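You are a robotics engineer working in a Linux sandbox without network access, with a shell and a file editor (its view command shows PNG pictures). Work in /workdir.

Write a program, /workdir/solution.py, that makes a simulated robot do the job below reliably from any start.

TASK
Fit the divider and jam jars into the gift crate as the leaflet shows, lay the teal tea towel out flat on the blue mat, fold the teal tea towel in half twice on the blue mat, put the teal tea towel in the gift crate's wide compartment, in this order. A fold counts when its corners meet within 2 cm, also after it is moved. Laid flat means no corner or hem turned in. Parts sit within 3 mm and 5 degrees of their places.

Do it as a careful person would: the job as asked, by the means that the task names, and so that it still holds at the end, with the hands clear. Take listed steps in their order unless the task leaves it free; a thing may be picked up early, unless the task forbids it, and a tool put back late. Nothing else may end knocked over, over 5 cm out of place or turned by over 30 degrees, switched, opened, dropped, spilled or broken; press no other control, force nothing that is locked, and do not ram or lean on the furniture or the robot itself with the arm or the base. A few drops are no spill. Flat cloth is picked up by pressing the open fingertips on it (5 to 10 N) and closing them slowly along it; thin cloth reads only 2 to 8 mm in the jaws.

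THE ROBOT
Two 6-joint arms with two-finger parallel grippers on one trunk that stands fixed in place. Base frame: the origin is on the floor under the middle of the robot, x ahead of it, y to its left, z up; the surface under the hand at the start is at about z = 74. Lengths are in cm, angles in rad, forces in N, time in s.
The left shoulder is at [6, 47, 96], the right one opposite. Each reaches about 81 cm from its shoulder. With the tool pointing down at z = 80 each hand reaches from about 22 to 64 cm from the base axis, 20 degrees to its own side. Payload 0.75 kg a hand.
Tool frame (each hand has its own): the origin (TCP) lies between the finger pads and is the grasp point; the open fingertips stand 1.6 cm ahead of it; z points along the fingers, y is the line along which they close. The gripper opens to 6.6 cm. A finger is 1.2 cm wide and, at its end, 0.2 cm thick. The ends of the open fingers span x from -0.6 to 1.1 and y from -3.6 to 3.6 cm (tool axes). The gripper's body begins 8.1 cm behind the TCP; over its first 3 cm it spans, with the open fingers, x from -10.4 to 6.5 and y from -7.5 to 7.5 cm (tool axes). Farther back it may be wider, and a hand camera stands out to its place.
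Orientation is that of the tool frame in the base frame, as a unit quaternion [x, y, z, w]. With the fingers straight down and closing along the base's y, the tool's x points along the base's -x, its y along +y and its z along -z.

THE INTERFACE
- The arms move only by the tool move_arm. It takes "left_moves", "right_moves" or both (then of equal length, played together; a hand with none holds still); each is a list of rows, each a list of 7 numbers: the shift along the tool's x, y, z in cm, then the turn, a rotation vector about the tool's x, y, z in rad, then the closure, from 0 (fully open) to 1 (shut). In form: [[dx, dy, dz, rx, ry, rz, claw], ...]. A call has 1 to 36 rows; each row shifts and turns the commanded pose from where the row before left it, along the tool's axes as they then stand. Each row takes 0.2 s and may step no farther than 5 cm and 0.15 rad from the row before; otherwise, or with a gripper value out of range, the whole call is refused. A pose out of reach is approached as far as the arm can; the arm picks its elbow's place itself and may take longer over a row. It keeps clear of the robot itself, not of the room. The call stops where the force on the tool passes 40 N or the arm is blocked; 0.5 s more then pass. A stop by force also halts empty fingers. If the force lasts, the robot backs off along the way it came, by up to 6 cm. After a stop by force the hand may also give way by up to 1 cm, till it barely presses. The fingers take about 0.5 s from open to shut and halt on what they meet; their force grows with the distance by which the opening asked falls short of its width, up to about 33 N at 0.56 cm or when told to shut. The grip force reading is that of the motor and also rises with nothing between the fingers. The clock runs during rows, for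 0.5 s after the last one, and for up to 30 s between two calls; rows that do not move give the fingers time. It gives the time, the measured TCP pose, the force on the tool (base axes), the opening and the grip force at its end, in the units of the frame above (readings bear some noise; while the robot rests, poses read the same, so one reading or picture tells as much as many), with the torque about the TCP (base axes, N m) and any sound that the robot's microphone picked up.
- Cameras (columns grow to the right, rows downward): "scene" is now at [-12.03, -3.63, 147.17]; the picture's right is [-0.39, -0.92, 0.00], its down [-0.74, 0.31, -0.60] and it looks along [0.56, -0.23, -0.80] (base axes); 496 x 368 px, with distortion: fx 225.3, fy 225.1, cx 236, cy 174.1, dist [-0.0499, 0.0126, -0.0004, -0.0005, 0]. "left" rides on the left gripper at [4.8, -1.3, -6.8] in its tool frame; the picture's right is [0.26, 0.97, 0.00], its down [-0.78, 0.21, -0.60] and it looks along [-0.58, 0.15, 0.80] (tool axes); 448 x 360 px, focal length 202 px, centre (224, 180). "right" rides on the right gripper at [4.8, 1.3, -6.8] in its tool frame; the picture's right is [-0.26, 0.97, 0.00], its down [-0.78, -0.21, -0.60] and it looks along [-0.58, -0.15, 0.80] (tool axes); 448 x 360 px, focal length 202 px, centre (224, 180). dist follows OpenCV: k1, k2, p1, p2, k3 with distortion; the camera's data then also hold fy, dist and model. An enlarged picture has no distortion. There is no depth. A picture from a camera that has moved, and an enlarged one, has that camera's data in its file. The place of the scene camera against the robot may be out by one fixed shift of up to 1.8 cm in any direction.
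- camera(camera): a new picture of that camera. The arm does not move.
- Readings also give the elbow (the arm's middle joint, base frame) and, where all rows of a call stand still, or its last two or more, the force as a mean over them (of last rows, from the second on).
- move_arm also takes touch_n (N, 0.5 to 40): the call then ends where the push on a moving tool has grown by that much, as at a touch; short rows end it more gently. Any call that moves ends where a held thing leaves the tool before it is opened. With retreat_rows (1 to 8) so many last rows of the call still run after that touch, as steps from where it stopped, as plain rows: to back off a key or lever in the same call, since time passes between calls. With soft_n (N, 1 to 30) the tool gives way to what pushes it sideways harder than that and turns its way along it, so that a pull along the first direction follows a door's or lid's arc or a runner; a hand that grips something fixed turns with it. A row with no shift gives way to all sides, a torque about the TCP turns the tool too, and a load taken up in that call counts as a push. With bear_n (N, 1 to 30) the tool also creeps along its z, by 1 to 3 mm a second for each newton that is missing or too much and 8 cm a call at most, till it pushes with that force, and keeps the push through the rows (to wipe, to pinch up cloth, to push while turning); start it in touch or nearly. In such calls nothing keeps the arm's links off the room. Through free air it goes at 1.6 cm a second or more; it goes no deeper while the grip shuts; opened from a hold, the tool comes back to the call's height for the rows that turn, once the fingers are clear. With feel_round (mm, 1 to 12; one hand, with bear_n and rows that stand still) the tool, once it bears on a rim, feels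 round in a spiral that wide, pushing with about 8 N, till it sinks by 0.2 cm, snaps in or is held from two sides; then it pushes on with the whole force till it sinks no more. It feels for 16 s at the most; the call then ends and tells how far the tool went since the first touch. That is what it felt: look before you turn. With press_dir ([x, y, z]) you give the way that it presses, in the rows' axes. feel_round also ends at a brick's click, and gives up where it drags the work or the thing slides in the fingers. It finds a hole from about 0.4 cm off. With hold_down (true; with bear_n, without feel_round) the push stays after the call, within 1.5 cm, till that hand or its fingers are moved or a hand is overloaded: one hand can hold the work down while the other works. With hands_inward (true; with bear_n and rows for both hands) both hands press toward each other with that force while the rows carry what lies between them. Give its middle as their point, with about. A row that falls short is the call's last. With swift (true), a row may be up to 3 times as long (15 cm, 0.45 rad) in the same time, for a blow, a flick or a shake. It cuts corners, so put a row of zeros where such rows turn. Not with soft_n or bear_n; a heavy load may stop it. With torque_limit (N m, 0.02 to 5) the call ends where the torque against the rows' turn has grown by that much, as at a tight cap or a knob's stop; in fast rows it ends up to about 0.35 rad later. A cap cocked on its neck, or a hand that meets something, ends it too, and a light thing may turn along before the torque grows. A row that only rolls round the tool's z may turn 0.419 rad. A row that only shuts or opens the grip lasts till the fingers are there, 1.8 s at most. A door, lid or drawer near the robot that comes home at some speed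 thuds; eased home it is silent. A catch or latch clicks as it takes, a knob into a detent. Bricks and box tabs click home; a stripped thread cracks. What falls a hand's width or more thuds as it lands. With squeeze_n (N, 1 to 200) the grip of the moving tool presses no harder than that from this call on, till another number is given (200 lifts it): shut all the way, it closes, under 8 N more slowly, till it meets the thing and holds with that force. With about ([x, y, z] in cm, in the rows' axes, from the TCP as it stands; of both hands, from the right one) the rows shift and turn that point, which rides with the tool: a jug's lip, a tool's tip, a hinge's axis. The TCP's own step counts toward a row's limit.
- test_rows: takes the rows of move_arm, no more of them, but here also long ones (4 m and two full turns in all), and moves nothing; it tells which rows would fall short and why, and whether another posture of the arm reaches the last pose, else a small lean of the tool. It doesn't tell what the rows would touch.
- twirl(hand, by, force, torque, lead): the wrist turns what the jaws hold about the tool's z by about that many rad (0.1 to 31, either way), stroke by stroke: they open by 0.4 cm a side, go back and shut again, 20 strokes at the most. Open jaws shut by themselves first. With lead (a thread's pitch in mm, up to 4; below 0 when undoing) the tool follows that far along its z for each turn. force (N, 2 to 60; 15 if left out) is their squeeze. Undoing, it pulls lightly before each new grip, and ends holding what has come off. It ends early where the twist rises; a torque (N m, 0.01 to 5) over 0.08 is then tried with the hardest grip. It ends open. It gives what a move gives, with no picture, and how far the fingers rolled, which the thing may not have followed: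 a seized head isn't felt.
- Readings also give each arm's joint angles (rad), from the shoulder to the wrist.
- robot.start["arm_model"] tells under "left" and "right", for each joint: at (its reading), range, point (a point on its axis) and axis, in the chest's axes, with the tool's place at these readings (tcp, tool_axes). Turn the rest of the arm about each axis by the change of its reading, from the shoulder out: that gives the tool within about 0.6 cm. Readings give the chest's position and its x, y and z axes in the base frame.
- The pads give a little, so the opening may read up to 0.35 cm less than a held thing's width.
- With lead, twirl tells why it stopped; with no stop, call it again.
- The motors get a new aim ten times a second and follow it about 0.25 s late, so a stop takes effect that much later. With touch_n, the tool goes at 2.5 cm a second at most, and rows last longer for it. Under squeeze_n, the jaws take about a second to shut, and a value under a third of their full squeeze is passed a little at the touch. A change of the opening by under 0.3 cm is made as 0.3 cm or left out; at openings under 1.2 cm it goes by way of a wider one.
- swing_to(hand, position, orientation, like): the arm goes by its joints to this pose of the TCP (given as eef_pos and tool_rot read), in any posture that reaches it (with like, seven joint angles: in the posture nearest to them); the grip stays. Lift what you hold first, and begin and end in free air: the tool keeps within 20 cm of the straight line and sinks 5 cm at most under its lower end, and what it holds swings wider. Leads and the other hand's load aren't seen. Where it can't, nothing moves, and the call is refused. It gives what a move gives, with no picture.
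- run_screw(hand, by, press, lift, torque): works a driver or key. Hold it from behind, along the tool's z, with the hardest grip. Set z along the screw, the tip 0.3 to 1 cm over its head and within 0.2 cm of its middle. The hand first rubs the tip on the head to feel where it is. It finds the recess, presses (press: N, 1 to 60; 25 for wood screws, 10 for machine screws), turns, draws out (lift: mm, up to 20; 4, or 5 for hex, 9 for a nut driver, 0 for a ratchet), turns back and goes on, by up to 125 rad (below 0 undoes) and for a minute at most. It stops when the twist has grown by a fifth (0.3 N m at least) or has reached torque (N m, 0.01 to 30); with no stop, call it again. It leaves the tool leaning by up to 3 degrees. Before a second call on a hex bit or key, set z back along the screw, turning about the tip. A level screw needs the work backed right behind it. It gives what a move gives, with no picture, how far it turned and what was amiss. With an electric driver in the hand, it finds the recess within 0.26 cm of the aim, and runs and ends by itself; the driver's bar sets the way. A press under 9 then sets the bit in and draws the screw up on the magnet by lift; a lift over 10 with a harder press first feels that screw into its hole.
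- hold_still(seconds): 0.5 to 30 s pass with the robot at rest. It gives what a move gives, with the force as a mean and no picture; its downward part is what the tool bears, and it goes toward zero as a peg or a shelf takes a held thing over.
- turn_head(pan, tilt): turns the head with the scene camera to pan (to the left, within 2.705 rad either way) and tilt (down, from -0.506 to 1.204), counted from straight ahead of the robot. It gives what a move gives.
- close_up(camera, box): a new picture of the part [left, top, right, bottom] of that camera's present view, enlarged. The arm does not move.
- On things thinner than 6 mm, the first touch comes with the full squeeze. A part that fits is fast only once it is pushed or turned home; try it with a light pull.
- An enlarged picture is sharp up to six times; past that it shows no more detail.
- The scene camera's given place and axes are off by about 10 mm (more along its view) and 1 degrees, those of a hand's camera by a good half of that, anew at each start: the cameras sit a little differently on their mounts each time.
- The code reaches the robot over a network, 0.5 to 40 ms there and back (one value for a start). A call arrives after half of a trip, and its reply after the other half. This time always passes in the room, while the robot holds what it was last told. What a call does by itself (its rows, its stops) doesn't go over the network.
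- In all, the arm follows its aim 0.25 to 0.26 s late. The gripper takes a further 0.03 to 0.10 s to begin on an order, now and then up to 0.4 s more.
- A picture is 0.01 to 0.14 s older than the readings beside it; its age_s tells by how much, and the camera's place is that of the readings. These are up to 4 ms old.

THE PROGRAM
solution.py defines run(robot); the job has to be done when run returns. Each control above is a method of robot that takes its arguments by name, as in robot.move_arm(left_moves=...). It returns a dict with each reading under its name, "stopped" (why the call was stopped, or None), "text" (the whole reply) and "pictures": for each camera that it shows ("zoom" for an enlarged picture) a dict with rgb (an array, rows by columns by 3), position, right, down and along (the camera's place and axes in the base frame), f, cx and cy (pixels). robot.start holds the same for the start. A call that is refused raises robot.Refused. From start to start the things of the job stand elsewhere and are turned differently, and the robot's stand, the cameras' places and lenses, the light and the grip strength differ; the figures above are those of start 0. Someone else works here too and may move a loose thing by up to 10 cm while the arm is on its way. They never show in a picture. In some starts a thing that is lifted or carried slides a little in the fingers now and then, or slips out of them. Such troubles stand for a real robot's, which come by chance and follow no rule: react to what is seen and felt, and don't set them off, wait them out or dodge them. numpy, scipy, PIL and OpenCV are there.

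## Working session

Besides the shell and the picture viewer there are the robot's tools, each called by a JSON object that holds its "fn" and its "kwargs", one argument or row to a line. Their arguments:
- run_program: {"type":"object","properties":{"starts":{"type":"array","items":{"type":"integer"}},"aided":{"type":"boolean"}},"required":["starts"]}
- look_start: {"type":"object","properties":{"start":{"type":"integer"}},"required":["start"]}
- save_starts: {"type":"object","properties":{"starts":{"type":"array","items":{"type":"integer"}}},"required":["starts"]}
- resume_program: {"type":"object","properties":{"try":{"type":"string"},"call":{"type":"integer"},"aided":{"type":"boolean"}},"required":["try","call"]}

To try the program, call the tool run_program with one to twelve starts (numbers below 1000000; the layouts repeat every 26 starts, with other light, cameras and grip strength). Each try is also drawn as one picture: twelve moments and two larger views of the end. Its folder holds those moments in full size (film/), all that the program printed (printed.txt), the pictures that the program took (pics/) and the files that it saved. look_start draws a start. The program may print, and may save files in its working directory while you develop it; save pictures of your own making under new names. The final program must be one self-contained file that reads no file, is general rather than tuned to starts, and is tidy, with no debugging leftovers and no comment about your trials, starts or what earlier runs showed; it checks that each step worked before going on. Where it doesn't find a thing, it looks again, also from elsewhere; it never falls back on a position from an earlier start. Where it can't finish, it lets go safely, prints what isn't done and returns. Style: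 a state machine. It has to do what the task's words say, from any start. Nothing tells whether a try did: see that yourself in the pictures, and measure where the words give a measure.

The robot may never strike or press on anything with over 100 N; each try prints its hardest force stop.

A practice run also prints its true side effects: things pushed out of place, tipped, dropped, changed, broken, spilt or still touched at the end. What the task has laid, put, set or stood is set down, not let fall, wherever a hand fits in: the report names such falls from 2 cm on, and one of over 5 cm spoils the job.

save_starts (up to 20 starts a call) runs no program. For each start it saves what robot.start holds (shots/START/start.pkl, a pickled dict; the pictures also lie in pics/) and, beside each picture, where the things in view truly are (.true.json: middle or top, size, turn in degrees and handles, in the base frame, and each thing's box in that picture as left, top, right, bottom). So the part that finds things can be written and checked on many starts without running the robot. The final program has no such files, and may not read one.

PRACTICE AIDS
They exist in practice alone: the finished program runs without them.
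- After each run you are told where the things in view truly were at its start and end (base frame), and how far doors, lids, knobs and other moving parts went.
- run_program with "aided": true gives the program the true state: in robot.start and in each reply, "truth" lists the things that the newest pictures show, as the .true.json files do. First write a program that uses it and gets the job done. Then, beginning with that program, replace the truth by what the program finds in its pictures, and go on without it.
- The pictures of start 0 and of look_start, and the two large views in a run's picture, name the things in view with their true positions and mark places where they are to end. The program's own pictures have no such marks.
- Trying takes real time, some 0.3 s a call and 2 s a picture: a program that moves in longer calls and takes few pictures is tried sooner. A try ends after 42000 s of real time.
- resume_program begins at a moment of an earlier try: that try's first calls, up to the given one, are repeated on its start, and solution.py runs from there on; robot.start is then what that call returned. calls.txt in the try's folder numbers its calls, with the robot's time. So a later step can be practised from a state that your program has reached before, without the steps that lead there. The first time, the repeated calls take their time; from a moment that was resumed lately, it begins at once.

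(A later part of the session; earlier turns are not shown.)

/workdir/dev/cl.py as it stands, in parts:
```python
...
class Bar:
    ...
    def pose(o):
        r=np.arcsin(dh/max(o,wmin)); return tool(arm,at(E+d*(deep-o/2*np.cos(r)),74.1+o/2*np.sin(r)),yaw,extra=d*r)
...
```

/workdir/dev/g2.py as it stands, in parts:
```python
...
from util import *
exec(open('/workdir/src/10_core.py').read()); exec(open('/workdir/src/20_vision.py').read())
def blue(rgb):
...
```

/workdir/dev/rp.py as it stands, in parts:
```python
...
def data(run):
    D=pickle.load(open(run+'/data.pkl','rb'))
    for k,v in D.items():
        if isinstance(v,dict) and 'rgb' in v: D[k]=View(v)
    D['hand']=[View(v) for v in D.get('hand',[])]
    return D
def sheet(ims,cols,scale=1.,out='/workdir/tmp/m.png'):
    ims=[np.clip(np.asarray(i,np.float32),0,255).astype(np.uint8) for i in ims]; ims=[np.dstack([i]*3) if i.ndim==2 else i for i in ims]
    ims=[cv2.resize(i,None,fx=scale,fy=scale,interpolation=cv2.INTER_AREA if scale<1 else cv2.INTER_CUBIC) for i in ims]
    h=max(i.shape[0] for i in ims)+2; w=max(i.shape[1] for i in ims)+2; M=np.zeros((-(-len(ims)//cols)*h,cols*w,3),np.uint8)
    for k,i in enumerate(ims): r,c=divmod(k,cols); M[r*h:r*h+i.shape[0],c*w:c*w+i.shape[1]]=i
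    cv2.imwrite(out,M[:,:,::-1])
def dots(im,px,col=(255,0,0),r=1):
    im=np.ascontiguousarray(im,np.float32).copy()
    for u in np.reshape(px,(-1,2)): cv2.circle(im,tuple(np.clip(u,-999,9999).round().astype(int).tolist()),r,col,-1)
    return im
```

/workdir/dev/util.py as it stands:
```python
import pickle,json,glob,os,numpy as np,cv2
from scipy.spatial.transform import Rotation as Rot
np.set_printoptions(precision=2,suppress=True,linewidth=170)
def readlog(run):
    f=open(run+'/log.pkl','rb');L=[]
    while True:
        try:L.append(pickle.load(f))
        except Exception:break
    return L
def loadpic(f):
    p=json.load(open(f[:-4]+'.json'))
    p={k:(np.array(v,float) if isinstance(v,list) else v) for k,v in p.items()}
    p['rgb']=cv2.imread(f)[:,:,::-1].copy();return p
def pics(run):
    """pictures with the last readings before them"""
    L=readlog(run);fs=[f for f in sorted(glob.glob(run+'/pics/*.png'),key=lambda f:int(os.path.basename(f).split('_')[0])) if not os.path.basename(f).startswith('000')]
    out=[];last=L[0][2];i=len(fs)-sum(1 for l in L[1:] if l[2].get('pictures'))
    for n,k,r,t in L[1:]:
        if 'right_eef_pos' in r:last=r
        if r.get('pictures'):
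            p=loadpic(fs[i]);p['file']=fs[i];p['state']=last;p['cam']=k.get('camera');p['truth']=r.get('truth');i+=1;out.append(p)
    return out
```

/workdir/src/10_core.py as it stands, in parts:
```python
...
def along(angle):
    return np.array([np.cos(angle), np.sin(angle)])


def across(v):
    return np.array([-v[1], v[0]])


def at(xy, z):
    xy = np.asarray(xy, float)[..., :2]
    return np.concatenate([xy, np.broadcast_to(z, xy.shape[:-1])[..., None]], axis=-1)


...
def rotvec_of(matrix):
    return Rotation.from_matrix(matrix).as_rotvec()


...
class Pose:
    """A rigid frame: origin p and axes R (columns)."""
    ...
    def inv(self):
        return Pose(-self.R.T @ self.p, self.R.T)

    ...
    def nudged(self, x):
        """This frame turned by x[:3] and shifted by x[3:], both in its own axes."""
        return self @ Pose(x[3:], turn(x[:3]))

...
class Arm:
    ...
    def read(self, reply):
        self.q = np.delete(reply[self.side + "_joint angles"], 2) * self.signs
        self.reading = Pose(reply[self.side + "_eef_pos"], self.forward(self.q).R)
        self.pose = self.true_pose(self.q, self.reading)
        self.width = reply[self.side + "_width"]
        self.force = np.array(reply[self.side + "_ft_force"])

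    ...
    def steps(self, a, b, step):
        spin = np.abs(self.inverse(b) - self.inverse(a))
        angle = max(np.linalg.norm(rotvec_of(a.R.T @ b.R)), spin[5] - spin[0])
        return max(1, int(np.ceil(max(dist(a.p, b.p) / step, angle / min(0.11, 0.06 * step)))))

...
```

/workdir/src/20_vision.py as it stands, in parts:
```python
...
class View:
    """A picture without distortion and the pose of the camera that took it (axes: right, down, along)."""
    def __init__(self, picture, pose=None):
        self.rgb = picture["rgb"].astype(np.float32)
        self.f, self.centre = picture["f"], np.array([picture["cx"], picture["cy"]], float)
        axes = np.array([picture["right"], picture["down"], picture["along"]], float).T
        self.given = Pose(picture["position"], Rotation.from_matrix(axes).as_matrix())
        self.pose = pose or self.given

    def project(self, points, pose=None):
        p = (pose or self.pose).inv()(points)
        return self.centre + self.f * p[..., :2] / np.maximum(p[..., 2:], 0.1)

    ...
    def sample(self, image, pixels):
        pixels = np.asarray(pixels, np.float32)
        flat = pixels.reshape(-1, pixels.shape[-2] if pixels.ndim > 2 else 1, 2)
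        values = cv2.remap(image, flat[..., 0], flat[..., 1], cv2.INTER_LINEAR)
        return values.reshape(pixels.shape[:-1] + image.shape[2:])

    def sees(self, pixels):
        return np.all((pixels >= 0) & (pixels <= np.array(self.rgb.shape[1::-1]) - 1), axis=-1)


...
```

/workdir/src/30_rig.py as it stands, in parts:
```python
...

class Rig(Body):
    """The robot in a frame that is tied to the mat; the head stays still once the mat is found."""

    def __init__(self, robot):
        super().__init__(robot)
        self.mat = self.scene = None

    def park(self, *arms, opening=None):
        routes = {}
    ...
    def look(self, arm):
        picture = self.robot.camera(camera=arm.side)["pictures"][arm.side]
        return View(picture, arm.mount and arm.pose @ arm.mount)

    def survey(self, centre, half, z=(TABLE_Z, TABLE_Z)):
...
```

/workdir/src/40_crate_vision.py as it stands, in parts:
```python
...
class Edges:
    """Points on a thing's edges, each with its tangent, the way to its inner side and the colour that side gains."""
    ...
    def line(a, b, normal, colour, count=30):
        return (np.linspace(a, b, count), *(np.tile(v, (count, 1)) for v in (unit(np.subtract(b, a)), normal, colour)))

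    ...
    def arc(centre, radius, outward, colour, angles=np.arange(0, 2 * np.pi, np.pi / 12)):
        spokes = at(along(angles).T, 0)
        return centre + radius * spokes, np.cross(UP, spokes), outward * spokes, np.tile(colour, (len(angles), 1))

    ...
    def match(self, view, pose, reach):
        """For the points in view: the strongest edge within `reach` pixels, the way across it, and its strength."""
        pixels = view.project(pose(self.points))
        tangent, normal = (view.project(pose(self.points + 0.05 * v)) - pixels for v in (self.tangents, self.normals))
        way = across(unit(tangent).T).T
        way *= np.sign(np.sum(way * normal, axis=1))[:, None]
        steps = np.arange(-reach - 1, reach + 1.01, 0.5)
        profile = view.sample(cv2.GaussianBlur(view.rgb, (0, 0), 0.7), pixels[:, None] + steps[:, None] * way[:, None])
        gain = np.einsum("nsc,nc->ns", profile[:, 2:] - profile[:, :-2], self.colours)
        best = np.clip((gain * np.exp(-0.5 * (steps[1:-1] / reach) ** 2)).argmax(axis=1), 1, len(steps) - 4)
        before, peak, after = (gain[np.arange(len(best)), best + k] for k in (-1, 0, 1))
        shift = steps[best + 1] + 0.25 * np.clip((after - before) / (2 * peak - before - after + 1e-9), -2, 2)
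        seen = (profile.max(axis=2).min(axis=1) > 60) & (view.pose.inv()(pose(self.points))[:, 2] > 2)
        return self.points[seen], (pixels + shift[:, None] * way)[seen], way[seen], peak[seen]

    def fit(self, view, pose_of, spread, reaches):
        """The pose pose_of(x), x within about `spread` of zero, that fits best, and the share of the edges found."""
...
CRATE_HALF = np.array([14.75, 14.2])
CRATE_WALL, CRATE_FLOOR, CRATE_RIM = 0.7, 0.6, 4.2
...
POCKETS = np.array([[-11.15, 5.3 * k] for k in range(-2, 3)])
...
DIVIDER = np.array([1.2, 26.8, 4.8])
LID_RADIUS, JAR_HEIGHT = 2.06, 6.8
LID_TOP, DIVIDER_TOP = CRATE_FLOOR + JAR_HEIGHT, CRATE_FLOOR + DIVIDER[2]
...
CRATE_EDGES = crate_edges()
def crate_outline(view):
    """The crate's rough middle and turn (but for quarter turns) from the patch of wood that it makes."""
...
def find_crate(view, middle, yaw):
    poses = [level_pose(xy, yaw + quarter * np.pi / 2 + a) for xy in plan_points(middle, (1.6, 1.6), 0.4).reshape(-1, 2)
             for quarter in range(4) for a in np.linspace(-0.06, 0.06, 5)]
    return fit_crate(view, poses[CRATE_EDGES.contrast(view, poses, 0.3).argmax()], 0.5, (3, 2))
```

View /workdir/tmp/m.png

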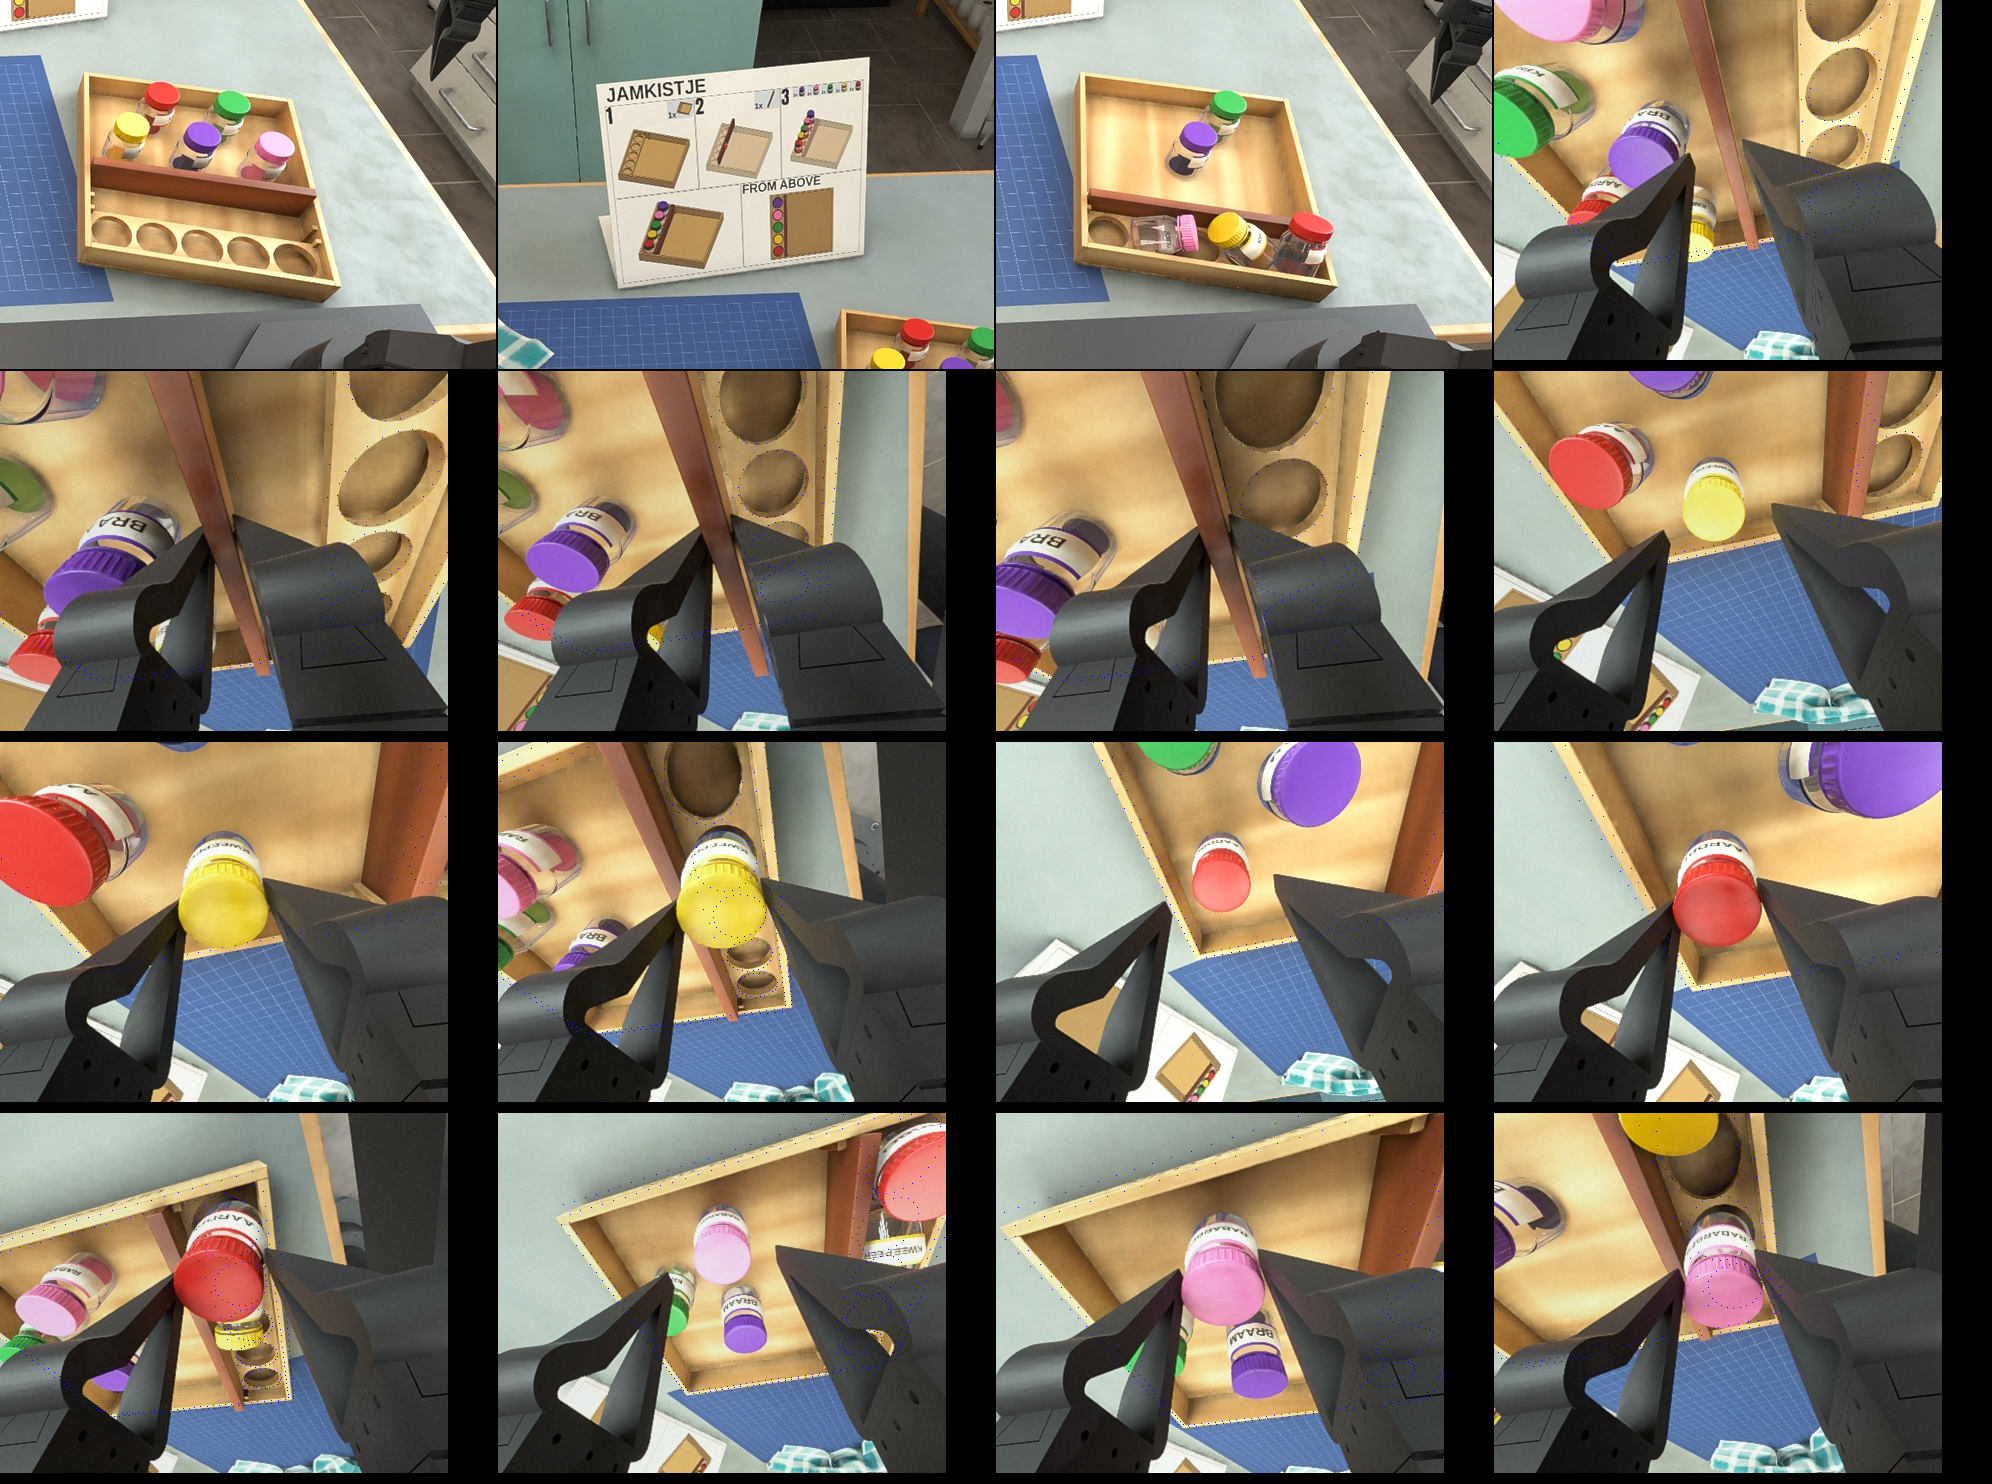

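```bash
cd /workdir; cat > tmp/t3.py <<'E'
exec(open('/workdir/dev/rp.py').read())
for s in sorted(map(int,os.listdir('shots'))):
    st=pickle.load(open(f'shots/{s}/start.pkl','rb'))
    print(s,[(c,p['rgb'].shape[:2],round(p['f']),p['cx'],p['cy'],p.get('dist') is not None and np.round(p['dist'][:2],2).tolist()) for c,p in st['pictures'].items()])
E
python3 tmp/t3.py | awk 'NR%4==1'; cat > tmp/t3.py <<'E'
exec(open('/workdir/dev/rp.py').read())
D=data(sys.argv[1]); C0=find_crate(D['crate'],*crate_outline(D['all']))
for v,t in zip(D['hand'],D['tags']):
    f=lambda x: v.pose.nudged(x)@v.pose.inv()@C0
    P,sh=CRATE_EDGES.fit(v,f,np.r_[[.02]*3,[.5]*3],(10,8,6,4,3,2,2)); cam=C0@P.inv()@v.pose
    tool=Pose(t[3],t[4]); t2=cam@v.pose.inv()@tool
    print('%-16s %.2f'%(t[0],sh),'rot',np.degrees(rotvec_of(cam.R@v.pose.R.T)),'tcp',t2.p-tool.p,tool.p)
E
python3 tmp/t3.py runs/078_start209;python3 tmp/t3.py runs/078_start4003
```

```text
0 [('scene', (368, 496), 225, 236.0, 174.1, [-0.05, 0.01]), ('right', (360, 448), 202, 224.0, 180.0, False), ('left', (360, 448), 202, 224.0, 180.0, False)]
4 [('scene', (368, 496), 227, 236.0, 174.1, [-0.05, 0.01]), ('right', (360, 448), 202, 224.0, 180.0, False), ('left', (360, 448), 202, 224.0, 180.0, False)]
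8 [('scene', (368, 496), 225, 236.0, 174.1, [-0.05, 0.01]), ('right', (360, 448), 202, 224.0, 180.0, False), ('left', (360, 448), 202, 224.0, 180.0, False)]
12 [('scene', (368, 496), 283, 236.0, 174.1, [-0.05, 0.01]), ('right', (360, 448), 202, 224.0, 180.0, False), ('left', (360, 448), 202, 224.0, 180.0, False)]
16 [('scene', (368, 496), 231, 236.0, 174.1, [-0.05, 0.01]), ('right', (360, 448), 202, 224.0, 180.0, False), ('left', (360, 448), 202, 224.0, 180.0, False)]
20 [('scene', (368, 496), 236, 236.0, 174.1, [-0.05, 0.01]), ('right', (360, 448), 202, 224.0, 180.0, False), ('left', (360, 448), 202, 224.0, 180.0, False)]
24 [('scene', (368, 496), 223, 236.0, 174.1, [-0.05, 0.01]), ('right', (360, 448), 202, 224.0, 180.0, False), ('left', (360, 448), 202, 224.0, 180.0, False)]
28 [('scene', (368, 496), 208, 236.0, 174.1, [-0.05, 0.01]), ('right', (360, 448), 202, 224.0, 180.0, False), ('left', (360, 448), 202, 224.0, 180.0, False)]
104 [('scene', (368, 496), 251, 236.0, 174.1, [-0.05, 0.01]), ('right', (360, 448), 202, 224.0, 180.0, False), ('left', (360, 448), 202, 224.0, 180.0, False)]
524 [('scene', (368, 496), 254, 236.0, 174.1, [-0.05, 0.01]), ('right', (360, 448), 202, 224.0, 180.0, False), ('left', (360, 448), 202, 224.0, 180.0, False)]
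3002 [('scene', (368, 496), 263, 236.0, 174.1, [-0.05, 0.01]), ('right', (360, 448), 202, 224.0, 180.0, False), ('left', (360, 448), 202, 224.0, 180.0, False)]
700006 [('scene', (368, 496), 223, 236.0, 174.1, [-0.05, 0.01]), ('right', (360, 448), 202, 224.0, 180.0, False), ('left', (360, 448), 202, 224.0, 180.0, False)]
over div         0.52 rot [0.06 0.16 0.18] tcp [-0.1   0.09  0.2 ] [ 38.03 -46.56  84.05]
div held         0.66 rot [0.1  0.12 0.11] tcp [-0.13  0.08  0.04] [ 37.6  -46.4   78.89]
over slot        0.39 rot [ 0.07 -0.08  0.18] tcp [-0.04  0.08 -0.  ] [ 32.69 -45.45  82.96]
over slot 2      0.41 rot [0.28 0.09 0.04] tcp [-0.15  0.03  0.01] [ 32.51 -45.27  82.91]
div in           0.38 rot [-0.32  0.34  0.24] tcp [-0.1   0.09  0.22] [ 32.78 -45.29  79.4 ]
over quince      0.72 rot [0.07 0.17 0.17] tcp [-0.21 -0.06 -0.01] [ 44.54 -39.33  85.74]
held             0.36 rot [ 0.17 -0.16  0.19] tcp [ 0.    0.14 -0.12] [ 45.12 -38.88  81.23]
over pocket      0.59 rot [-0.12  0.12  0.22] tcp [-0.11  0.16  0.23] [ 28.19 -49.47  83.89]
over pocket 2    0.57 rot [-0.06  0.24  0.18] tcp [-0.16  0.17 -0.  ] [ 27.9  -49.7   83.91]
over strawberry  0.59 rot [-0.36  0.01  0.1 ] tcp [-0.43  0.08  0.07] [ 50.03 -45.7   86.45]
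held             0.68 rot [-0.35  0.02  0.08] tcp [-0.26 -0.01  0.14] [ 50.74 -44.78  81.42]
over pocket      0.54 rot [ 0.16 -0.01  0.18] tcp [-0.23  0.57 -0.17] [ 26.71 -54.48  84.18]
over pocket 2    0.58 rot [0.03 0.14 0.02] tcp [-0.15  0.22 -0.02] [ 26.56 -55.16  83.52]
over rhubarb     0.45 rot [-0.01 -0.04  0.02] tcp [-0.44  0.25 -0.04] [ 40.44 -57.37  86.54]
held             0.44 rot [0.17 0.08 0.14] tcp [-0.07  0.2  -0.08] [ 41.19 -56.98  81.53]
over pocket      0.45 rot [-0.36  0.38  0.03] tcp [-0.07  0.1   0.21] [ 30.71 -39.71  83.77]
over pocket 2    0.46 rot [0.03 0.17 0.22] tcp [-0.08  0.11 -0.01] [ 30.24 -39.45  83.86]
over div         0.84 rot [ 0.05 -0.06  0.06] tcp [-0.08  0.09  0.11] [ 42.59 -44.48  83.96]
div held         0.69 rot [ 0.02 -0.12 -0.3 ] tcp [-0.11  0.1   0.05] [ 42.09 -44.31  79.05]
over slot        0.71 rot [ 0.16 -0.   -0.01] tcp [-0.06 -0.    0.1 ] [ 39.83 -39.96  82.83]
over slot 2      0.73 rot [ 0.12 -0.1  -0.05] tcp [-0.08  0.04  0.05] [ 39.72 -39.62  82.85]
div in           0.58 rot [-0.06  0.36  0.07] tcp [-0.09 -0.03  0.21] [ 39.9  -39.61  80.58]
over quince      0.59 rot [-0.04  0.02 -0.01] tcp [-0.11  0.17  0.12] [ 52.33 -45.35  85.52]
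held             0.39 rot [ 0.17 -0.21  0.  ] tcp [-0.06  0.09  0.11] [ 52.35 -45.81  81.46]
over pocket      0.70 rot [ 0.1  -0.04  0.09] tcp [-0.08  0.03  0.08] [ 33.46 -38.55  83.86]
over pocket 2    0.71 rot [-0.04  0.24  0.04] tcp [-0.04  0.05  0.1 ] [ 33.42 -38.59  83.95]
over strawberry  1.00 rot [ 0.1   0.05 -0.2 ] tcp [-0.47  0.23  0.43] [ 50.59 -53.52  85.61]
held             0.82 rot [-0.07  0.11 -0.1 ] tcp [-0.41  0.19  0.31] [ 51.08 -53.59  81.39]
over pocket      0.70 rot [ 0.06  0.1  -0.07] tcp [-0.1   0.11  0.1 ] [ 28.8  -40.52  83.58]
over pocket 2    0.69 rot [ 0.04  0.1  -0.09] tcp [-0.09  0.12  0.05] [ 28.65 -40.94  84.17]
over rhubarb     0.77 rot [ 0.08  0.02 -0.13] tcp [-0.13  0.26  0.04] [ 35.8  -52.66  85.43]
held             0.84 rot [ 0.09  0.01 -0.29] tcp [-0.13  0.27  0.07] [ 36.48 -53.11  81.41]
over pocket      0.40 rot [-0.12  0.08 -0.05] tcp [-0.06  0.14  0.09] [ 43.08 -34.55  84.09]
over pocket 2    0.42 rot [-0.19  0.33  0.03] tcp [0.02 0.14 0.11] [ 43.06 -34.67  83.88]
```

```bash
cd /workdir; cat > tmp/t3.py <<'E'
exec(open('/workdir/dev/rp.py').read())
ims=[]
for run,ks in(('runs/078_start209',(0,1,5,6)),('runs/078_start4003',(0,1,5,6))):
  D=data(run)
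  for k in ks:
    v,t=D['hand'][k],D['tags'][k]; w={0:2.81,1:1.1,5:5.81,6:4.29}[k]; tool=Pose(t[3],t[4]); im=(255*(v.rgb/255)**.6).copy()
    for s in(-1,1):
        pts=[(x,s*(w/2+y),z) for x,y,z in((-.8,-.1,1.8),(1.2,-.1,1.8),(-.8,.4,1.8),(-2.2,-.1,-3),(-2.2,3.6,-3),(2.4,3.6,-3),(2.4,-.1,-3),(-2,5,-5.5),(2.4,-.1,-5.5),(2.4,5,-5.5))]
        cv2.polylines(im,[cv2.convexHull(v.project(tool(pts)).astype(np.int32))],True,(255,0,0))
    ims.append(im)
sheet(ims,4,1)
E
python3 tmp/t3.py
```

```text
(no output)
```

View /workdir/tmp/m.png

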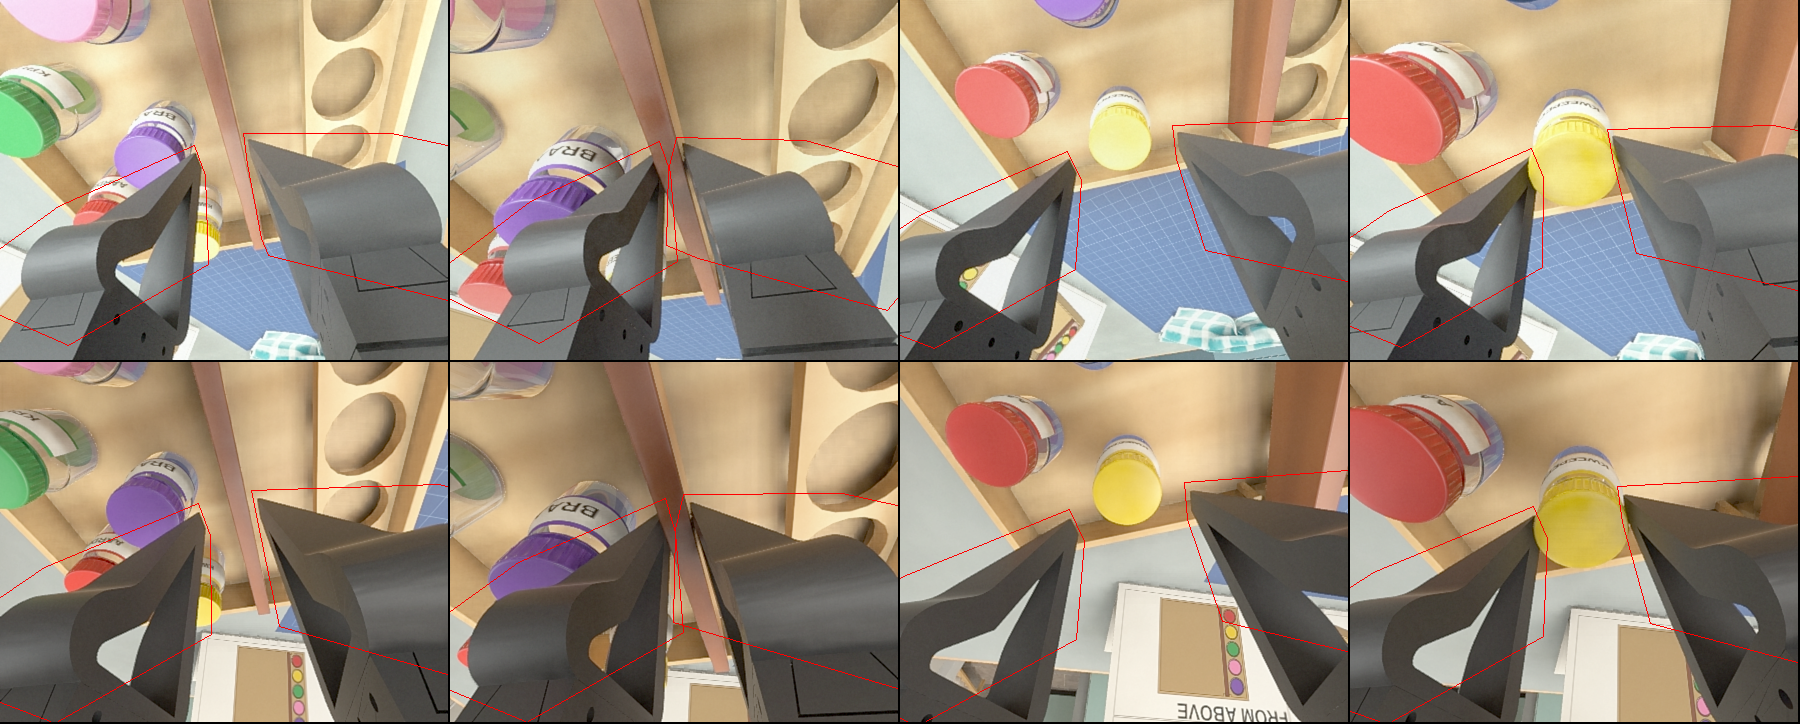

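```bash
cd /workdir; python3 - <<'E'
p='src/20_vision.py'; s=open(p).read()
s=s.replace('''        self.pose = pose or self.given
''','''        self.pose = pose or self.given
        self.clear = np.ones(self.rgb.shape[:2], np.float32)
''')
s=s.replace('''    def sees(self, pixels):
        return np.all((pixels >= 0) & (pixels <= np.array(self.rgb.shape[1::-1]) - 1), axis=-1)
''','''    def hide(self, points):
        """Marks as hidden what the convex body with these corners covers."""
        cv2.fillConvexPoly(self.clear, cv2.convexHull(np.clip(self.project(points), -4e3, 4e3).astype(np.int32)), 0)

    def sees(self, pixels):
        return self.sample(self.clear, pixels) > 0.99
''')
open(p,'w').write(s)
p='src/30_rig.py'; s=open(p).read()
s=s.replace('''        picture = self.robot.camera(camera=arm.side)["pictures"][arm.side]
        return View(picture, arm.mount and arm.pose @ arm.mount)
''','''        view = View(self.robot.camera(camera=arm.side)["pictures"][arm.side], arm.mount and arm.pose @ arm.mount)
        for side in (-1, 1):
            view.hide(arm.pose((FINGER + [0, arm.width / 2, 0]) * [1, side, 1]))
        return view
''')
s=s.replace('''class Rig(Body):''','''FINGER = np.array([[-0.7, 0.1, 1.7], [0.9, 0.1, 1.7], [-0.7, 0.4, 1.7], [1.8, 0.1, -3], [1.8, 3.8, -3],
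                   [-9, 0.1, -7], [-9, 6, -7], [1.8, 0.1, -6], [1.8, 6, -6]])


class Rig(Body):''')
open(p,'w').write(s)
E
cat > tmp/t3.py <<'E'
exec(open('/workdir/dev/rp.py').read())
ims=[]
for run,ks in(('runs/078_start209',(0,1,5,6)),('runs/078_start4003',(0,1,5,6))):
  D=data(run)
  for k in ks:
    v,t=D['hand'][k],D['tags'][k]; w={0:2.81,1:1.1,5:5.81,6:4.29}[k]; tool=Pose(t[3],t[4]); im=(255*(v.rgb/255)**.6).copy()
    for s in(-1,1): v.hide(tool((FINGER+[0,w/2,0])*[1,s,1]))
    im[...,0]=np.where(v.clear>0,im[...,0],255)
    ims.append(im)
  print(v.f)
sheet(ims,4,.8)
E
python3 tmp/t3.py
```

```text
202.1
202.1
```

View /workdir/tmp/m.png

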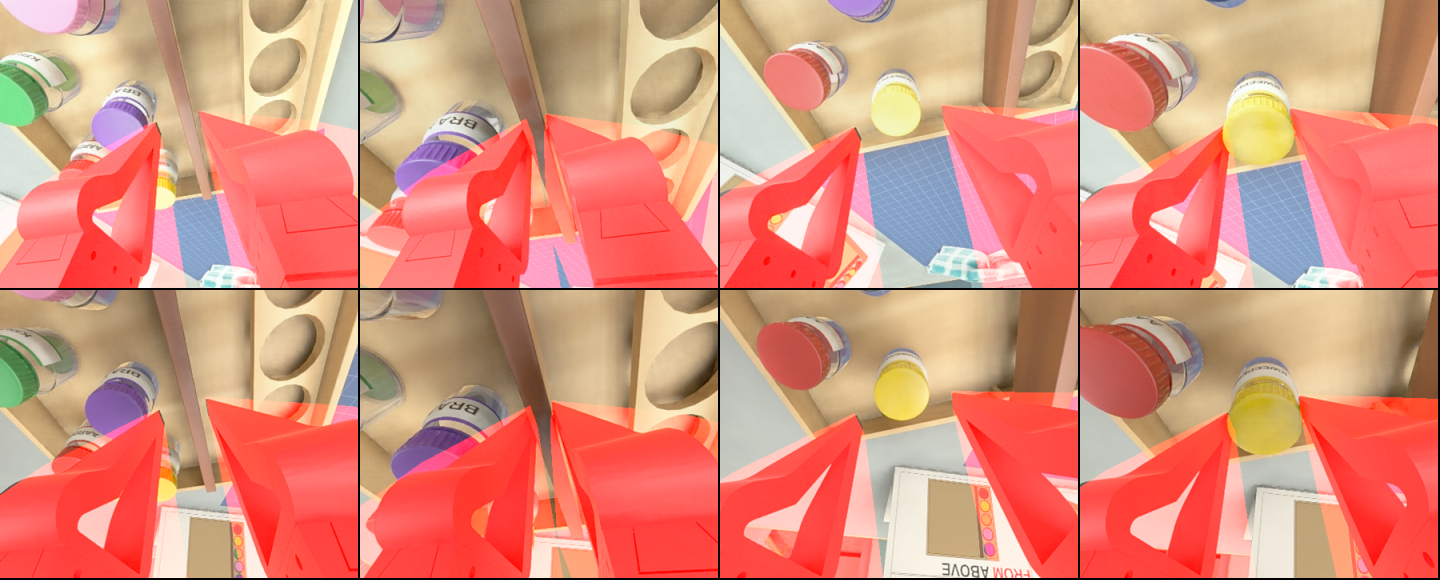

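```bash
cd /workdir; python3 - <<'E'
p='src/30_rig.py'; s=open(p).read()
i=s.index('FINGER = '); j=s.index('class Rig')
s=s[:i]+'''FINGER = np.array([[-0.7, 0.0, 1.7], [1.0, 0.0, 1.7], [-0.7, 0.4, 1.7], [1.6, 0.0, -3], [1.6, 4.0, -3],
                   [-1.5, 0.0, -5.5], [-1.5, 1.0, -8], [-1.5, 6, -8], [1.6, 0.0, -5.5], [1.6, 5, -5.5]])


'''+s[j:]
open(p,'w').write(s)
p='src/40_crate_vision.py'; s=open(p).read()
s=s.replace('''        profile = view.sample(cv2.GaussianBlur(view.rgb, (0, 0), 0.7), pixels[:, None] + steps[:, None] * way[:, None])
''','''        track = pixels[:, None] + steps[:, None] * way[:, None]
        profile = view.sample(cv2.GaussianBlur(view.rgb, (0, 0), 0.7), track)
''')
s=s.replace('''(profile.max(axis=2).min(axis=1) > 60) &''','''view.sees(track).all(axis=1) &''')
s+='''

def cylinder(radius, low, high):
    ring = radius * along(np.arange(12) * np.pi / 6).T
    return np.r_[at(ring, low), at(ring, high)]


JAR_BODY = cylinder(2.45, -JAR_HEIGHT, 0.1)
DIVIDER_BODY = np.array([[x, y, z] for x in (-0.7, 0.7) for y in (-13.4, 13.4) for z in (-DIVIDER[2], 0.1)])
'''
open(p,'w').write(s)
E
cat > tmp/t3.py <<'E'
exec(open('/workdir/dev/rp.py').read())
J=dict(strawberry=(9.3,4.5),gooseberry=(9.3,-4.5),quince=(2.8,8.8),rhubarb=(2.8,-8.8),blackberry=(2.8,0))
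W=[2.8,1.1,1.1,1.1,1.1]+[5.8,4.3,4.3,4.3]*3
V=[]
for run in('runs/078_start209','runs/078_start4003'):
  D=data(run); C0=find_crate(D['crate'],*crate_outline(D['all']))
  for k in (0,1,2,5,6,7,9,10,11,13,14,15):
    v,t=D['hand'][k],D['tags'][k]; w=W[k]; tool=Pose(t[3],t[4])
    for s in(-1,1): v.hide(tool((FINGER+[0,w/2,0])*[1,s,1]))
    jars=dict(J)
    for n,kk,pk in(('quince',7,1),('strawberry',11,0),('rhubarb',15,3)):
        if k>=kk: jars[n]=POCKETS[pk]
    for n,xy in jars.items(): v.hide(C0(JAR_BODY+at(xy,LID_TOP)))
    if k in(7,11,15): v.hide(Pose(tool.p,C0.R)(JAR_BODY*[1.1,1.1,1]))
    v.hide(C0(DIVIDER_BODY+[-2.5 if k<2 else -7.6,0,DIVIDER_TOP+(3.5 if k==2 else 0)]))
    f=lambda x: v.pose.nudged(x)@v.pose.inv()@C0
    P,sh=CRATE_EDGES.fit(v,f,np.r_[[.02]*3,[.5]*3],(10,8,6,4,3,2,2)); print(t[0],round(sh,2),end=' | '); V.append((v,P))
  V.append((D['crate'],C0))
print()
m0=np.array([14.75,14.2,14.05,13.5,2.6,-8.25,2.4,-11.15,5.3,1.])
def model(m):
    parts = [Edges.line([m[5], -12, m[4]], [m[5], 12, m[4]], [-1, 0, 0], (1, 1, 0), 15)]
    parts += [Edges.arc(np.array([m[7],k*m[8],m[4]]), m[6], 1, (1, 1, 0)) for k in range(-2,3)]
    for out in np.array([[1, 0], [0, 1], [-1, 0], [0, -1]]):
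        for h, side, colour in ((m[:2], -1, (1, 1, -1)), (m[2:4], 1, (1, 1, 0))):
            middle, half = out * h, across(out) * (CRATE_HALF - 1.2)
            parts.append(Edges.line(at(middle - half, CRATE_RIM), at(middle + half, CRATE_RIM), at(side * out, 0), colour))
    return Edges(*parts)
m=m0.copy(); xs=np.zeros((len(V),6))
for it in range(4):
    E=model(m); M=[]
    for (v,P),x in zip(V,xs):
        pts,px,way,st=E.match(v,v.pose.nudged(x)@v.pose.inv()@P,4 if it<2 else 2.5); idx=np.array([np.argmin(np.abs(E.points-p).sum(1)) for p in pts]); M.append((idx[st>12],px[st>12],way[st>12]))
    def res(z):
        X=model(z[:10]).points; o=[(z[:10]-m0)*.3]
        for j,((v,P),(i,px,way)) in enumerate(zip(V,M)):
            x=z[10+6*j:16+6*j]; u=v.project((v.pose.nudged(x)@v.pose.inv()@P)(X[i]))
            if v.f<210: u=(u-v.centre)*z[9]+v.centre
            o+=[((u-px)*way).sum(1),x/[.01,.01,.01,.3,.3,.3]]
        return np.concatenate(o)
    r=least_squares(res,np.r_[m,xs.ravel()],loss='cauchy',f_scale=.7,max_nfev=6); m=r.x[:10]; xs=r.x[10:].reshape(-1,6); print(m.round(3).tolist(),np.median(abs(r.fun)))
ims=[]
for j in (2,5,8,15):
    v,P=V[j]; im=cv2.resize(v.rgb*(.6+.4*v.clear[...,None]),None,fx=2,fy=2,interpolation=cv2.INTER_CUBIC); ims.append(dots(im,v.project((v.pose.nudged(xs[j])@v.pose.inv()@P)(model(m).points))*2+.5,(0,0,255),1))
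sheet(ims,2,1)
E
python3 tmp/t3.py
```

```text
over div 0.98 | div held 0.76 | over slot 0.92 | over quince 0.89 | held 0.16 | over pocket 0.88 | over strawberry 1.0 | held 0.71 | over pocket 0.82 | over rhubarb 0.8 | held 0.78 | over pocket 0.64 | over div 0.97 | div held 0.53 | over slot 0.84 | over quince 0.66 | held 0.18 | over pocket 0.94 | over strawberry 1.0 | held 0.71 | over pocket 0.97 | over rhubarb 0.98 | held 0.99 | over pocket 0.52 | 
[14.743, 14.2, 14.059, 13.488, 2.619, -8.292, 2.405, -11.141, 5.293, 1.002] 0.13935126107771728
[14.744, 14.198, 14.059, 13.488, 2.62, -8.292, 2.405, -11.141, 5.293, 1.002] 0.13941924787600612
[14.744, 14.204, 14.059, 13.487, 2.619, -8.294, 2.406, -11.144, 5.292, 1.001] 0.1436977850490029
[14.745, 14.2, 14.06, 13.49, 2.619, -8.293, 2.406, -11.144, 5.292, 1.002] 0.13597116658252445
```

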